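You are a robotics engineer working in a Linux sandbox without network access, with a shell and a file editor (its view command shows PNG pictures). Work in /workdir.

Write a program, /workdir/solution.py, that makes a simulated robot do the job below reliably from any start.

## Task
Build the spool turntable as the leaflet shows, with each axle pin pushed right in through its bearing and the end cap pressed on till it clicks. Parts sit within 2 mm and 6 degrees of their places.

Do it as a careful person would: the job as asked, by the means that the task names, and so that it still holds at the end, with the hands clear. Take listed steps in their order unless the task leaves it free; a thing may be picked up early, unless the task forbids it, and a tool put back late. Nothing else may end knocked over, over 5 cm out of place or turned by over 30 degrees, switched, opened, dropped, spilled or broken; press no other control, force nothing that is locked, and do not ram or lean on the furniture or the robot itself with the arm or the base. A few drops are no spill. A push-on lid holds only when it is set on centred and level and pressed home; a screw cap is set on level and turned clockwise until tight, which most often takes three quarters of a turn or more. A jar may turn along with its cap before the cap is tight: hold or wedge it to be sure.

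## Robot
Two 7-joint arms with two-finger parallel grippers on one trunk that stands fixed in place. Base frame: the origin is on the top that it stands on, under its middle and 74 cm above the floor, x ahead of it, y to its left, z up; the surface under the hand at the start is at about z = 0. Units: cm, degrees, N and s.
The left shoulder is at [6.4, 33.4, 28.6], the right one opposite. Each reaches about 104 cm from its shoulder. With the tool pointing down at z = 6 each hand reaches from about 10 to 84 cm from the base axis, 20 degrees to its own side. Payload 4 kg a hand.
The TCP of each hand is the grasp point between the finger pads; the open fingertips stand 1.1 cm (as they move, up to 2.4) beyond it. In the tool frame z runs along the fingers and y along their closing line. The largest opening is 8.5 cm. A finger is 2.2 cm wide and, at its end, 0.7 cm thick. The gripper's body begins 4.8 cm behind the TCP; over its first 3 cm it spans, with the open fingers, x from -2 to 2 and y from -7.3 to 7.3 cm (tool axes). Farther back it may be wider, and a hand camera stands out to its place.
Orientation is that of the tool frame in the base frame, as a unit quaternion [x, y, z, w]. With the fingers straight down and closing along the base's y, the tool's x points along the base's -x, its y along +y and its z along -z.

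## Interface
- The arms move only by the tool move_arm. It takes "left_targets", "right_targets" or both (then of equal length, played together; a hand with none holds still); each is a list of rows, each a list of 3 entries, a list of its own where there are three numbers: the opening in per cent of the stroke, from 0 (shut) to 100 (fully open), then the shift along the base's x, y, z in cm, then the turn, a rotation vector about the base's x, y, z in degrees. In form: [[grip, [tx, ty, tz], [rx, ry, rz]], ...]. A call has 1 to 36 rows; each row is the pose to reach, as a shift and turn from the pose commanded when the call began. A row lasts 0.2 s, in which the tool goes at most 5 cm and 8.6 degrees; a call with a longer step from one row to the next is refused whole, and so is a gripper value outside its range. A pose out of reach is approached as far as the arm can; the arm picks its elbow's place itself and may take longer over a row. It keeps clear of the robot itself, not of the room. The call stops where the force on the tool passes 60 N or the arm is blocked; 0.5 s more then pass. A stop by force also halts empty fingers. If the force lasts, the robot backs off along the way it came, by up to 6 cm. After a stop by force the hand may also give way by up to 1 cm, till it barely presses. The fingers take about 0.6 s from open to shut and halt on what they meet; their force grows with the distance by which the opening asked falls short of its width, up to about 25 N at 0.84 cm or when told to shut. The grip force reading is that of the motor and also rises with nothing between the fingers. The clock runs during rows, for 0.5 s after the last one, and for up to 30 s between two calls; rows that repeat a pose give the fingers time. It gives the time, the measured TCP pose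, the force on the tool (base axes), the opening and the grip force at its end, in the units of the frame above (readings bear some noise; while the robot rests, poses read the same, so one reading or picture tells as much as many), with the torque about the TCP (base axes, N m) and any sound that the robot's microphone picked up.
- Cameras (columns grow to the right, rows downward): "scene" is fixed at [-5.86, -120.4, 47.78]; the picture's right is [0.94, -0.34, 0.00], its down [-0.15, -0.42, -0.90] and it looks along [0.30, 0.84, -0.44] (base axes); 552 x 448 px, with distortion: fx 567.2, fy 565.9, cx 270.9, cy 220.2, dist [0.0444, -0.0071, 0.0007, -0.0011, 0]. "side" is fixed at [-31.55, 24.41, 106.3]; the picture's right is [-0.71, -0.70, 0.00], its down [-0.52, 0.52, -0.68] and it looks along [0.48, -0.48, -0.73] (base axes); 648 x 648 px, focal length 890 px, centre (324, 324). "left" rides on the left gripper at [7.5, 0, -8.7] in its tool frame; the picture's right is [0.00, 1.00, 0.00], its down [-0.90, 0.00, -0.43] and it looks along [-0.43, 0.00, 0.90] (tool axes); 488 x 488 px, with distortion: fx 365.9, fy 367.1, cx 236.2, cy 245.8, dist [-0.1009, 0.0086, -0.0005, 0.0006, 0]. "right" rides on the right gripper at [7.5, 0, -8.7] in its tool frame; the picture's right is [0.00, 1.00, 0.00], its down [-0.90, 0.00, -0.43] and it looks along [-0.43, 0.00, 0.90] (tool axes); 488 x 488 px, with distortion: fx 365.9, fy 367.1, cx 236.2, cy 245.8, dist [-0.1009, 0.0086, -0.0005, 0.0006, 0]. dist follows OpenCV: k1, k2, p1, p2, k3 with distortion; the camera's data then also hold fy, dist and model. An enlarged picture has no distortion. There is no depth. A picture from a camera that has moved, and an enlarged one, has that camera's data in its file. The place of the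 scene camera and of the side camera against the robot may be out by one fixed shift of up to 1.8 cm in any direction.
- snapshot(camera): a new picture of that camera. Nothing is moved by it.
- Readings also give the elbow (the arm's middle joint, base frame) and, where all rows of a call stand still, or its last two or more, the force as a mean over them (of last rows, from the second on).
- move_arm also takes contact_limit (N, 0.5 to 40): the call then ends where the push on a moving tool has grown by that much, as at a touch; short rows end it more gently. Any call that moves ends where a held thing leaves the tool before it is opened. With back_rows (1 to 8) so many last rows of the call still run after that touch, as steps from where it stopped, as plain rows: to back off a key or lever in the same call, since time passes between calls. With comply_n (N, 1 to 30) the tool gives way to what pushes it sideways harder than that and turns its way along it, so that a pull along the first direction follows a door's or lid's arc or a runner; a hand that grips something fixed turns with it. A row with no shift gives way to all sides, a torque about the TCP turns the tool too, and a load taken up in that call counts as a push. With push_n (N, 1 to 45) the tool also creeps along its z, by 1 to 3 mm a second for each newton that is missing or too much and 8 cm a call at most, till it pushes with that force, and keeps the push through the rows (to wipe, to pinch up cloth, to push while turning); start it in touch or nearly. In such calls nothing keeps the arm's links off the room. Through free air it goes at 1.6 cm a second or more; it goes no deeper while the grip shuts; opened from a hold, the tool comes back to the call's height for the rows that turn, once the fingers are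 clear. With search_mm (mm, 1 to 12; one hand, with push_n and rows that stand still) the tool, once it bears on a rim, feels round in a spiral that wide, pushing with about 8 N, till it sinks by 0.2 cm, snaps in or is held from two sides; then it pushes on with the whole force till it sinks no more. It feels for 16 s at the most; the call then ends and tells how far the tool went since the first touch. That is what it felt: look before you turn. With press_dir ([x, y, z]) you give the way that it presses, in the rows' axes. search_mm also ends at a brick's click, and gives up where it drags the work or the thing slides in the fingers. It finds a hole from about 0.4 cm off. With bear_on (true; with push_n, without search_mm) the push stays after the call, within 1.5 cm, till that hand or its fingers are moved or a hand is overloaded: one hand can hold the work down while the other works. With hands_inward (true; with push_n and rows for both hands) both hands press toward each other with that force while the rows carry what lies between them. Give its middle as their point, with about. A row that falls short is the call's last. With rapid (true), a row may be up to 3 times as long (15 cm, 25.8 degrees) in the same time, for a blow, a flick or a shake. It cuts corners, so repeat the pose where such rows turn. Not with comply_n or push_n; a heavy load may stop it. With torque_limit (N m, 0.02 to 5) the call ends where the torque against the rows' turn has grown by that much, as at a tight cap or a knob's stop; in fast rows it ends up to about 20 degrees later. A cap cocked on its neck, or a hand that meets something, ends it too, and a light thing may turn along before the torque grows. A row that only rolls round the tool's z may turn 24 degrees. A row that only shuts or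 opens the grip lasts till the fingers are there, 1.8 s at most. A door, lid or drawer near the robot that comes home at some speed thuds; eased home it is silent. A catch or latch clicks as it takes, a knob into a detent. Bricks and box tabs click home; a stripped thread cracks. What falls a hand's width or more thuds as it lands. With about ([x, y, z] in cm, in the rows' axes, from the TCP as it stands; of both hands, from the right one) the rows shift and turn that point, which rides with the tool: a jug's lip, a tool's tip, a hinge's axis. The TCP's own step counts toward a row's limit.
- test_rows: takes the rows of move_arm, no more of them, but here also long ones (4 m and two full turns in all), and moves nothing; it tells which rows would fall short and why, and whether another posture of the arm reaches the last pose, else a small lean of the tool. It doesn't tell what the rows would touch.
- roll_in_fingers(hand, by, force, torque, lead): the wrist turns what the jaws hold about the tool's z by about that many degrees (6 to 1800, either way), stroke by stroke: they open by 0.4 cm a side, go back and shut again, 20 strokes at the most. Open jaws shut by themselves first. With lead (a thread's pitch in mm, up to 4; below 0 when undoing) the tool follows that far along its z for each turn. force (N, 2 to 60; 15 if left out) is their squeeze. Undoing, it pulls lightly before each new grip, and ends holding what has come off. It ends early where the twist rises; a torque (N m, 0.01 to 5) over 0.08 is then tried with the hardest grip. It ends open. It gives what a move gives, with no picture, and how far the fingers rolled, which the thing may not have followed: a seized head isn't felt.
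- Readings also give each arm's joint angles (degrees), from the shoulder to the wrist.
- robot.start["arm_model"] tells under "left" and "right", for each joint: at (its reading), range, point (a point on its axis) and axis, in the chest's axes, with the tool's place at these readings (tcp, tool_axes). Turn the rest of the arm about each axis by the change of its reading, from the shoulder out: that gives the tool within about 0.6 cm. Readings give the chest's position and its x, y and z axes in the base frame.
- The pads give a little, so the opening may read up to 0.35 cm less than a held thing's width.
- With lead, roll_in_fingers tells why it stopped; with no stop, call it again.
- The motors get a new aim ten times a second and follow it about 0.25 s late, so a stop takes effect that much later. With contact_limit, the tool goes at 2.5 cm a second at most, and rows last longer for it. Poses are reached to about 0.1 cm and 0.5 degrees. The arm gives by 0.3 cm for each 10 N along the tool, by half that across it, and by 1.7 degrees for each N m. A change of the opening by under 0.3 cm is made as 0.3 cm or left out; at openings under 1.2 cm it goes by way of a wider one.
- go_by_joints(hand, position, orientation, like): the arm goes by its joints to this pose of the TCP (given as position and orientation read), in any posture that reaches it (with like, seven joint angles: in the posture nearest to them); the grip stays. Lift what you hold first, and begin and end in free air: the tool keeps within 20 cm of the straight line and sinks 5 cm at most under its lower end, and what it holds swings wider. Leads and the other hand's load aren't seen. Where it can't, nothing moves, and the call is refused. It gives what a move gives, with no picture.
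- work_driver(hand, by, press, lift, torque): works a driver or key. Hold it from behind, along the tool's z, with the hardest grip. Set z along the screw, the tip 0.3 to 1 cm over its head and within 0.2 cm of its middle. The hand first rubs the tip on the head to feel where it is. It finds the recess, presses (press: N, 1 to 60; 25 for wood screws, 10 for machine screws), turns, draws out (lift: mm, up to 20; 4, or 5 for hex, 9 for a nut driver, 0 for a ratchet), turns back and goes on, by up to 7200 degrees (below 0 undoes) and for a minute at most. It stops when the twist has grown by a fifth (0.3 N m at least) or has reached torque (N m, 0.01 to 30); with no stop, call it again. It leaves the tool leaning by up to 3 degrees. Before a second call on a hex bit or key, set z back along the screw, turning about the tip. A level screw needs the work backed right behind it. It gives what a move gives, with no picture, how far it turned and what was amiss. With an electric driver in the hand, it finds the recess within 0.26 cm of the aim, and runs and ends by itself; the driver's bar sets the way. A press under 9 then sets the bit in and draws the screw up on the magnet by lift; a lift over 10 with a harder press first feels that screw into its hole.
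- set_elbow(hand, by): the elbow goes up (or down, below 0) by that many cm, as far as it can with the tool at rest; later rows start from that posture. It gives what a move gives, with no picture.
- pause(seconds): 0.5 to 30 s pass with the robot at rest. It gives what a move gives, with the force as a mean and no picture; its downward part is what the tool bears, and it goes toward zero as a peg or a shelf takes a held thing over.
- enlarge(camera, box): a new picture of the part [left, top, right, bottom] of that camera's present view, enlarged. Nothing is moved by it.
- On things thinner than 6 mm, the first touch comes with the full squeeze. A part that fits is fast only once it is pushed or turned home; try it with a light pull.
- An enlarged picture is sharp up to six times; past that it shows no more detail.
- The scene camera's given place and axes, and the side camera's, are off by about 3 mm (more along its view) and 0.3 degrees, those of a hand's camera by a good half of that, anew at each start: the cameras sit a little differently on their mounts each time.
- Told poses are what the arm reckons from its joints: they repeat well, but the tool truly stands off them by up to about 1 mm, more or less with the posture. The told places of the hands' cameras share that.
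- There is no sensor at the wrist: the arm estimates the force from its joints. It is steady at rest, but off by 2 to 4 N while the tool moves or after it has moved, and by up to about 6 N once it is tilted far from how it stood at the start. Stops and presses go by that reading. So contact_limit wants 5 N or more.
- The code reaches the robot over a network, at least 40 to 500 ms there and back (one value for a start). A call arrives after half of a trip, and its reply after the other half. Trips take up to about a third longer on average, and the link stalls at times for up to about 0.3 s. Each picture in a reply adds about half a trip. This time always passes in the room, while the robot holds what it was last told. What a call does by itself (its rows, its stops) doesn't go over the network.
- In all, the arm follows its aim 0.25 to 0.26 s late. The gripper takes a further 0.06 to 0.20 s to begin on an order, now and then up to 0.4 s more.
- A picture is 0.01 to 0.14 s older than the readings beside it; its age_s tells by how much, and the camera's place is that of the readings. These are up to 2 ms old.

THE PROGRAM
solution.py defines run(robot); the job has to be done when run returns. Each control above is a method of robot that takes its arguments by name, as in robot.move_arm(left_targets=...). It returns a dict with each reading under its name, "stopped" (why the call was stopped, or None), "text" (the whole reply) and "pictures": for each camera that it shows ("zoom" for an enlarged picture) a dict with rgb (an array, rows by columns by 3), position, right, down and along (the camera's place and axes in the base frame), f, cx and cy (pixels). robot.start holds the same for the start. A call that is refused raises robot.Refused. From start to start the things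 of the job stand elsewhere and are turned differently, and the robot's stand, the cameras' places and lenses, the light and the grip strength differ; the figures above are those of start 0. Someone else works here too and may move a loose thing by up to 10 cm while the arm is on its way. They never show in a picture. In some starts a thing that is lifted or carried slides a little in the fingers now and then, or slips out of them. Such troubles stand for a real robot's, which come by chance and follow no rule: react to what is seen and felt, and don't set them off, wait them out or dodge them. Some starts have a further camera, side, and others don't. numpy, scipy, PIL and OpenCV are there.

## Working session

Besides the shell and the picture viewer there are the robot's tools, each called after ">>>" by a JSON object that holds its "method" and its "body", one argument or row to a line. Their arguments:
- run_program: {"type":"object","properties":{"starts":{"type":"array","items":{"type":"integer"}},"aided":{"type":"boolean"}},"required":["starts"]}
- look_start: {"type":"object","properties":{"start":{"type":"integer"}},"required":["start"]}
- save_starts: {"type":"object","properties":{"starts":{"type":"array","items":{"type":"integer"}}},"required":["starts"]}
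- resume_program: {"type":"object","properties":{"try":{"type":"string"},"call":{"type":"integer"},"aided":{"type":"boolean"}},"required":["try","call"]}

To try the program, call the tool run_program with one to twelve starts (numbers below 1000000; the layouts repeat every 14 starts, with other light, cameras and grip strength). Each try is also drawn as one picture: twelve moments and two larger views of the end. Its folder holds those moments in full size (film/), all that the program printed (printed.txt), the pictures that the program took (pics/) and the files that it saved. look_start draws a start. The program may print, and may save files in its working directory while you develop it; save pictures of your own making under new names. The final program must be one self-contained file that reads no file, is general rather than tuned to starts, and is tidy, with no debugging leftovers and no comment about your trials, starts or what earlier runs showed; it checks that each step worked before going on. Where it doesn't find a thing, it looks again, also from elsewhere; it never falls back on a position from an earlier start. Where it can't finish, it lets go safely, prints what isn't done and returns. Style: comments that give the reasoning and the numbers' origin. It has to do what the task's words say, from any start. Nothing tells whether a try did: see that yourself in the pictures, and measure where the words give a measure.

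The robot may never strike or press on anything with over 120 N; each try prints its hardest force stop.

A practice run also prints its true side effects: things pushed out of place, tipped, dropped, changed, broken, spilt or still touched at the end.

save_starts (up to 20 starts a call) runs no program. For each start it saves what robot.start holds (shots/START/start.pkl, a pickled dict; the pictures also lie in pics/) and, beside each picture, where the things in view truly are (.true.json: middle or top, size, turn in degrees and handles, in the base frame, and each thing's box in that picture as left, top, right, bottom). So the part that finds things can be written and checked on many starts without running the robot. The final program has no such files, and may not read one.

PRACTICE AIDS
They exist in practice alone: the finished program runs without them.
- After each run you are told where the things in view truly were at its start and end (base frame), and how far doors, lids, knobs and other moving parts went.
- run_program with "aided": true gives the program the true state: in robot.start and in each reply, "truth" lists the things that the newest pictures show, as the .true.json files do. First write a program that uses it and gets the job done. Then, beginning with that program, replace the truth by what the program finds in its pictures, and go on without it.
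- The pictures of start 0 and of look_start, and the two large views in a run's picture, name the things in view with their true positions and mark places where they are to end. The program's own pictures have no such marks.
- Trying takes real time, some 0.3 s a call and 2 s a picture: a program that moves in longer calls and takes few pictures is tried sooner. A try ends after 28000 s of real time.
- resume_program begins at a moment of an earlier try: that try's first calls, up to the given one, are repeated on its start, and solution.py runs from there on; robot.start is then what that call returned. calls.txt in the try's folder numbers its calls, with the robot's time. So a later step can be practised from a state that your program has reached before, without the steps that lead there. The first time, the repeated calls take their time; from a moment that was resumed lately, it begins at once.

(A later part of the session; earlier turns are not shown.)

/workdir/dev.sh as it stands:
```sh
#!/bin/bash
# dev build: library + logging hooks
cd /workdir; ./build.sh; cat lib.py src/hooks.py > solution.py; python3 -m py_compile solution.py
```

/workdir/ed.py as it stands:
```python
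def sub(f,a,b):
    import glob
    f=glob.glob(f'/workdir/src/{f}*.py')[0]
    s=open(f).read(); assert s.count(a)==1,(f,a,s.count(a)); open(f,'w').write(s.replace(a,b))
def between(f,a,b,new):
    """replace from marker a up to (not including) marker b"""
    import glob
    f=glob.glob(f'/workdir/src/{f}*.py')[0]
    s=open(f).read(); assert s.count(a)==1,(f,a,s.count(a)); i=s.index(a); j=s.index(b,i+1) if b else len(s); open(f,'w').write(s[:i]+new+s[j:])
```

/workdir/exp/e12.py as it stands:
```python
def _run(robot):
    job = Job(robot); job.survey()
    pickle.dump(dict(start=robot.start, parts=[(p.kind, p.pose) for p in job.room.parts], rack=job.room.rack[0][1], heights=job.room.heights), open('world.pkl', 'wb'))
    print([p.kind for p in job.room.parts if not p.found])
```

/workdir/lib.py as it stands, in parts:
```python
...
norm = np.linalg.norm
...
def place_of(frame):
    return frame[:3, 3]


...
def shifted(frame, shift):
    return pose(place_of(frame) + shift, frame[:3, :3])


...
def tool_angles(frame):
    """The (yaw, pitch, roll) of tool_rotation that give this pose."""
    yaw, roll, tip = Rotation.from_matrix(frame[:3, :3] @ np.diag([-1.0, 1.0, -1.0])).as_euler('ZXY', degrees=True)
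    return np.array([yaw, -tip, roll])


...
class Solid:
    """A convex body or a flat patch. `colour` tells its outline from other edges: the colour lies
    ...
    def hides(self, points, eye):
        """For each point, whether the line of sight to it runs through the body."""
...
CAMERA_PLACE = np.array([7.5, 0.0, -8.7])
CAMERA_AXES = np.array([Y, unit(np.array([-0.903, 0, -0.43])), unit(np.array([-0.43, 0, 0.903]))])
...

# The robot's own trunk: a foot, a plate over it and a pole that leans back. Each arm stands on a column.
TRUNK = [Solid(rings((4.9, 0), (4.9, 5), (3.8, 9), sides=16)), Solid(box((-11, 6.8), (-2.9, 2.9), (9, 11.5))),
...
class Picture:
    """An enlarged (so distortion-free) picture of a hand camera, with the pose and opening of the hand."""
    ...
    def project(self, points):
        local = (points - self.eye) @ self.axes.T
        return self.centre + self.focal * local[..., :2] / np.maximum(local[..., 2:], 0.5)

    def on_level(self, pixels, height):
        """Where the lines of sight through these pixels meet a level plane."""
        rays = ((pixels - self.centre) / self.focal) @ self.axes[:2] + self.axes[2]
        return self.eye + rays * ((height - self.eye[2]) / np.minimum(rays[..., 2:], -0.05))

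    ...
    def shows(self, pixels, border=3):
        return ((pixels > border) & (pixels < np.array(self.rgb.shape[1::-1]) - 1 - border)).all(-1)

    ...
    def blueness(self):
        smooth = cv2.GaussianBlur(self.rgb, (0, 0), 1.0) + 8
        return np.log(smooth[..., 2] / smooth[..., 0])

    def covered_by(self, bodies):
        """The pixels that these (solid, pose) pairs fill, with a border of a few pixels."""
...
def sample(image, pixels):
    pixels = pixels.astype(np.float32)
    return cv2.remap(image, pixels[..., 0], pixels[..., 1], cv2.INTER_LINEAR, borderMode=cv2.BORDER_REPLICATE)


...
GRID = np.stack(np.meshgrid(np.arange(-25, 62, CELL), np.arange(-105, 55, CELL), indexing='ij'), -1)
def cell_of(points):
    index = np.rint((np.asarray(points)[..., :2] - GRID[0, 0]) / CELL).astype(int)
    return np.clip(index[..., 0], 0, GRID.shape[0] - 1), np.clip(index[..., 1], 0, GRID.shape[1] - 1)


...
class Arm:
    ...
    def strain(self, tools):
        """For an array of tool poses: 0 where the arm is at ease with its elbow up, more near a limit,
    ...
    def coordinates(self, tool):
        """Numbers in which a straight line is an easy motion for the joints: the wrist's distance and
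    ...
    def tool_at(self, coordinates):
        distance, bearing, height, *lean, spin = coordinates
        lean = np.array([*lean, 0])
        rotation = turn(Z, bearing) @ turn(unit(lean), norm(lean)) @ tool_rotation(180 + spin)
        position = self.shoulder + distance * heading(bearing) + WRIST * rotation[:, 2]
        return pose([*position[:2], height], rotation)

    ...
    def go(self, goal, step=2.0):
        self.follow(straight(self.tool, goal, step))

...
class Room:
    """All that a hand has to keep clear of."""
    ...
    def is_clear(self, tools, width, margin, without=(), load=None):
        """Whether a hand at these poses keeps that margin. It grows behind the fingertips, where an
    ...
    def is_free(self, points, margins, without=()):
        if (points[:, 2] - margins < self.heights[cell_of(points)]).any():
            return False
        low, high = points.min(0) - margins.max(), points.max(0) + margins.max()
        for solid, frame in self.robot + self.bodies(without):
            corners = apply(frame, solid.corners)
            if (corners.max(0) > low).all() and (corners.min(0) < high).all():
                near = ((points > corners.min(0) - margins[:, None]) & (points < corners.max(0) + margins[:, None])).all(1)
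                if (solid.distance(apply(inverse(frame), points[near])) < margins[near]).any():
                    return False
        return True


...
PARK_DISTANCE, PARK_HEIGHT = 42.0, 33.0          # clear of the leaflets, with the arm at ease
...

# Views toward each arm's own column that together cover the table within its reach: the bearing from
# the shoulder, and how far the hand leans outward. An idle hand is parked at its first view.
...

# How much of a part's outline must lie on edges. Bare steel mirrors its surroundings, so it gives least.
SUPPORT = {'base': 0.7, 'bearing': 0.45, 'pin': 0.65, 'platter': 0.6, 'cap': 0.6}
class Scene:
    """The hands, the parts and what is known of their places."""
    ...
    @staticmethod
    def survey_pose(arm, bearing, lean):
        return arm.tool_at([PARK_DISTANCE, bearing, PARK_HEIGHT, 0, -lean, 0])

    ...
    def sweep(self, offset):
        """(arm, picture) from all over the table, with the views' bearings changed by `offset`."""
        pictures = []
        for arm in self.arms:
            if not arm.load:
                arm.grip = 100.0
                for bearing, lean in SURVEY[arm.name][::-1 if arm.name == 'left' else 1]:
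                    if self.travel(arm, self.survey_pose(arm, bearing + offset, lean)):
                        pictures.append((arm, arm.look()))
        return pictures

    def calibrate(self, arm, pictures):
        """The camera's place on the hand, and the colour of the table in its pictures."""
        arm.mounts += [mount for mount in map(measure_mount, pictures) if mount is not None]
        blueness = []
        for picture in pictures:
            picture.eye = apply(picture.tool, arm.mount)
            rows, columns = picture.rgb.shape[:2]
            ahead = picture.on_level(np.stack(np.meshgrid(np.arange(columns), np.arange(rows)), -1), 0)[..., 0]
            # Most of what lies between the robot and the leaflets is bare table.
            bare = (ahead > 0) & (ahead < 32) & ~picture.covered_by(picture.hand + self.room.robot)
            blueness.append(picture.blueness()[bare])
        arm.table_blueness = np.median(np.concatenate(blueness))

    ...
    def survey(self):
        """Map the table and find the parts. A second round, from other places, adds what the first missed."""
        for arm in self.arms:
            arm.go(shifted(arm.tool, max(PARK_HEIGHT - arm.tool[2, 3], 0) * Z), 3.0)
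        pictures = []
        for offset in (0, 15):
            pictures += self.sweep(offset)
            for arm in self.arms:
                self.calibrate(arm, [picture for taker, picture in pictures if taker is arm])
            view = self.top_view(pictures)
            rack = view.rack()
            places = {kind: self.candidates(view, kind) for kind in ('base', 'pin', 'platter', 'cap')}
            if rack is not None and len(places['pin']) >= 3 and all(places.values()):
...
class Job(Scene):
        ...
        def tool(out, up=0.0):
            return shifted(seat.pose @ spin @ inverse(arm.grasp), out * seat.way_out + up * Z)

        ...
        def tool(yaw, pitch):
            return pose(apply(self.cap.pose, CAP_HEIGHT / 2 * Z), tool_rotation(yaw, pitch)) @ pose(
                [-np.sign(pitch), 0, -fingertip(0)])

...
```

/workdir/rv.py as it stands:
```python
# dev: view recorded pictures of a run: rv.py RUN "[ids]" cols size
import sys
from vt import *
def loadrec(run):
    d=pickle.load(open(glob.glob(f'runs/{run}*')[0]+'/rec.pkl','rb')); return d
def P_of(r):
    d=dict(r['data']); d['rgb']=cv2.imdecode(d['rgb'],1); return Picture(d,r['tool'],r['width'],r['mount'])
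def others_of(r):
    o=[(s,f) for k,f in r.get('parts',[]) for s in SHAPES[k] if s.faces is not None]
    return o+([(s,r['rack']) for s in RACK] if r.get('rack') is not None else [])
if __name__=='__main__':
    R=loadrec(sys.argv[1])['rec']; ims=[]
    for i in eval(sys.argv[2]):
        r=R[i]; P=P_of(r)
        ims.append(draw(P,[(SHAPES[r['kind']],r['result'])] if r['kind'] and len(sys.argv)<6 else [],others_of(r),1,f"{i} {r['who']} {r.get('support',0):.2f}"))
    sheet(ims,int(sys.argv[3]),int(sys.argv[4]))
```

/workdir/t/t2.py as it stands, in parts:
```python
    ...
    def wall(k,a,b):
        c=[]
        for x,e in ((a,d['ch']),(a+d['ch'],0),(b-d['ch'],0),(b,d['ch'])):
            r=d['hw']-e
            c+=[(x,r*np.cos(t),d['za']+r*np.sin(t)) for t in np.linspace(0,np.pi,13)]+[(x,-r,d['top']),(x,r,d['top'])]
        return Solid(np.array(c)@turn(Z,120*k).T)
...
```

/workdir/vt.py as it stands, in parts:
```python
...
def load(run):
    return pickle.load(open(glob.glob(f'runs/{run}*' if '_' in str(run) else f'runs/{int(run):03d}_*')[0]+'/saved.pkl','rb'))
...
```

View /workdir/pics/m.png

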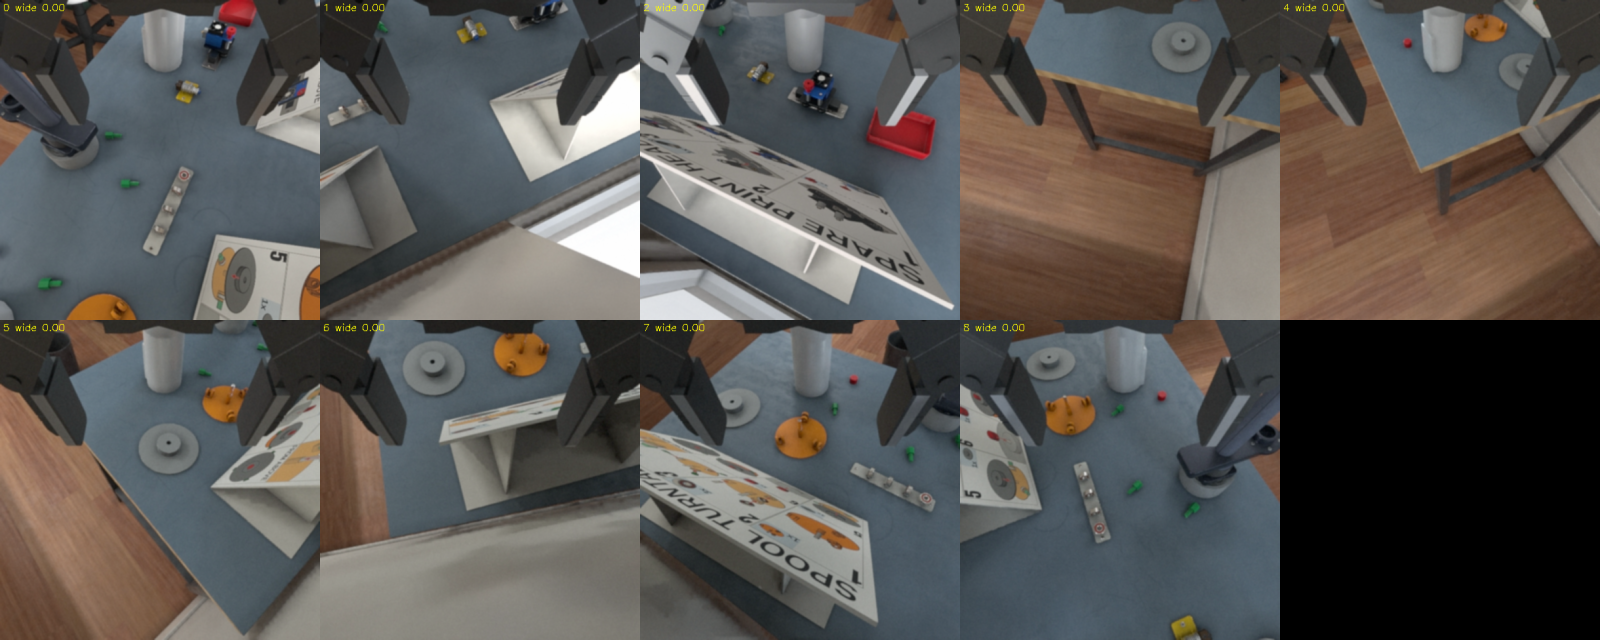

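View /workdir/runs/016_start6/film.png

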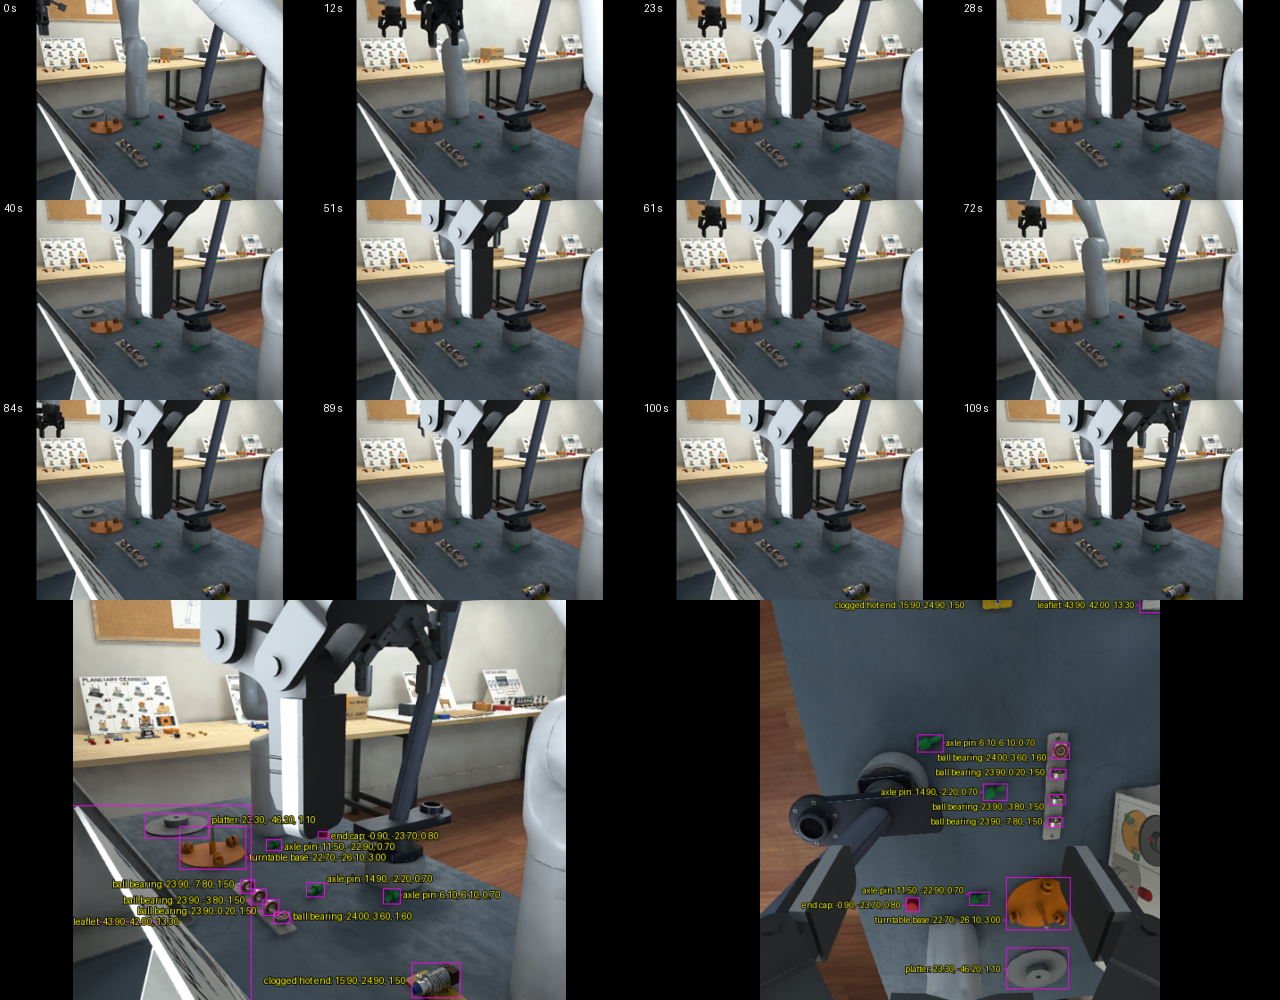

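```bash
cd /workdir && python3 - <<'EOF'
from ed import *
sub(6,"""        if (points[:, 2] - margins < self.heights[cell_of(points)]).any():
""","""        if (points[:, 2] - margins < self.heights[cell_of(points)]).any() or (points[:, 0] + margins > WALL).any():
""")
sub(2,"# The robot's own trunk:","# The table stands against a wall, which is 60 cm or more ahead of the robot.\nWALL = 58.0\n\n# The robot's own trunk:")
between(7,'# Views toward each','# How much of a part','''# Views that together cover the table in front of the leaflets and around the arms' columns: the hand's
# bearing from its shoulder, and its spin. An idle hand is parked at its first view.
SURVEY = {'left': [(45, 30), (-40, -110), (-65, 0)],
          'right': [(-80, 0), (-120, 0), (-50, -40), (-20, -55), (20, 55), (50, 40), (70, 0)]}

''')
sub(7,"""    def survey_pose(arm, bearing, lean):
        return arm.tool_at([PARK_DISTANCE, bearing, PARK_HEIGHT, 0, -lean, 0])""","""    def survey_pose(arm, bearing, spin):
        return arm.tool_at([PARK_DISTANCE, bearing, PARK_HEIGHT, 0, 0, spin])""")
sub(7,"""                for bearing, lean in SURVEY""","""                for bearing, spin in SURVEY""")
sub(7,"bearing + offset, lean)","bearing + offset, spin)")
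sub(7,"""            arm.go(shifted(arm.tool, max(PARK_HEIGHT - arm.tool[2, 3], 0) * Z), 3.0)
""","""            # Nothing is known yet, so only go up, and in from the wall.
            arm.go(shifted(arm.tool, max(PARK_HEIGHT - arm.tool[2, 3], 0) * Z), 3.0)
            arm.go(self.survey_pose(arm, *arm.coordinates(arm.tool)[[1, 5]]), 3.0)
""")
between(7,"            ahead = picture.on_level","        arm.table_blueness = np","""            ground = picture.on_level(np.stack(np.meshgrid(np.arange(columns), np.arange(rows)), -1), 0)
            # The robot stands on the table, and most of what lies just in front of it is bare.
            bare = (abs(ground[..., 0] - 17) < 13) & (abs(ground[..., 1]) < 45)
            blueness.append(picture.blueness()[bare & ~picture.covered_by(picture.hand + self.room.robot)])
""")
EOF
cat > t/t12.py <<'EOF'
from vt import *
class R: start=pickle.load(open('shots/6/start.pkl','rb'))
arms=[Arm(R,h) for h in('left','right')]; room=Room(arms)
pts=np.dstack([GRID,np.full(GRID.shape[:2],.5)])[::4,::4]
leaf=[Solid(np.array([[36,y,0] for y in ys]+[[54,y,z] for y in ys for z in (0,27)],float)) for ys in((-47,-3),(20,64))]
cnt=np.zeros(pts.shape[:2]); best=np.full(pts.shape[:2],90.)
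for a in arms:
    for b,s in SURVEY[a.name]:
        T=Scene.survey_pose(a,b,s); print(a.name,b,s,place_of(T).round(),tool_angles(T).round(),a.strain(T).round(2),room.is_clear([T],8.5,.9))
        ax=CAMERA_AXES@T[:3,:3].T
        P=Picture(dict(rgb=np.zeros((488,488,3)),right=ax[0],down=ax[1],along=ax[2],f=330,cx=243.5,cy=243.5),T,8.5,CAMERA_PLACE)
        px=P.project(pts); ang=np.degrees(np.arctan2(norm(pts[...,:2]-P.eye[:2],axis=2),P.eye[2]))
        seen=P.shows(px)&(ang<63)&(sample(P.covered_by(P.hand+room.robot).astype('f4'),px)==0)
        for l in leaf: seen&=~l.hides(pts.reshape(-1,3),P.eye).reshape(seen.shape)
        cnt+=seen; best=np.where(seen,np.minimum(best,ang),best)
for i in range(len(pts)-1,0,-4):
    if -14<pts[i,0,0]<48: print(f'{pts[i,0,0]:4.0f}',''.join(str(int(c)) if c else '.' for c in cnt[i,::-2]),' ',''.join(str(int(c//10)) if c<90 else '.' for c in best[i,::-2]))
EOF
./py t/t12.py
```

```text
left 45 30 [36. 63. 33.] [-105.   -0.    0.] 0.0 True
left -40 -110 [38.  6. 33.] [30. -0.  0.] 0.0 True
left -65 0 [24. -5. 33.] [115.  -0.   0.] 0.0 True
right -80 0 [ 13. -74.  33.] [100.  -0.   0.] 0.0 True
right -120 0 [-15. -69.  33.] [60. -0.  0.] 0.0 True
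right -50 -40 [ 33. -65.  33.] [90. -0.  0.] 0.0 True
right -20 -55 [ 45. -47.  33.] [105.  -0.   0.] 0.0 True
right 20 55 [ 45. -19.  33.] [-105.   -0.    0.] 0.0 True
right 50 40 [33. -1. 33.] [-90.  -0.   0.] 0.0 True
right 70 0 [20.  6. 33.] [-110.   -0.    0.] 0.0 True
  45 .................222344444443......................32222222121111111............   .................222111111111......................00000001111111111............
  41 .................222444444443......................33333444422222221............   .................222111111111......................11000011111111111............
  37 .................234444444445......................3444444432222222211..........   .................221100000000......................1111111111000000122..........
  33 11111112222222222244444444455666666534444444444444433444444332222222111.........   22223333333333222211000000000010000122222223322222221111111100000000222.........
  29 11111111122222223343444444455566555544445444444454433344444442222222111.........   22223333333333222210000000000000000002222333333222222222211110000001111.........
  25 11112222222333333443444444454455555556556666666766544444444443322222111.........   22233333344333322000000010001100000001333333333333222222211111111111111.........
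  21 111112222222233344334444433333455555566445544566666444444323333332221111........   233333334444433310000000111111100000111333344333333332222221111111100011........
  17 111111222222222343334333333333344555455545555666555454433223333333321111........   333333344444444311100001111111111111111233444433333333322222211110000000........
  13 11....122222222333223333333333334433444444334454444433332222333333331111........   33....444444444111111111112222111111222224444444444333332222211110000000........
   9 11............332222333333333333333334233......33243333333233333333322111.......   33............222211111122222222222222222......44443333332222111110000011.......
   5 111...........122222222222...333333333332......13333333333333322222222221.......   444...........222222222222...222222222333......44444333332222211111111111.......
   1 1111.........122222222211.....113333332232....1333333333222222222222222221......   4444.........433222222222.....333333334444....4444433333332222222111111123......
  -3 111111.....11111222221111.....11122211233333233333222222222222222222222222......   444444.....55544333333333.....33333344444444444444333333222222222222222222......
  -7 ....11......11111111111111...11111..11222223222222222221122222222222222221......   ....55......55544443333333...33333..44444444444443333332222221111111112222......
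 -11 .............1111.....11111.1111.....12222222222221111111122222222222222........   .............5555.....33344.4444.....54554444444333333222221111111111111........
```

```bash
cd /workdir && ./dev.sh; cat exp/e12.py >> solution.py
```

```text
(no output)
```

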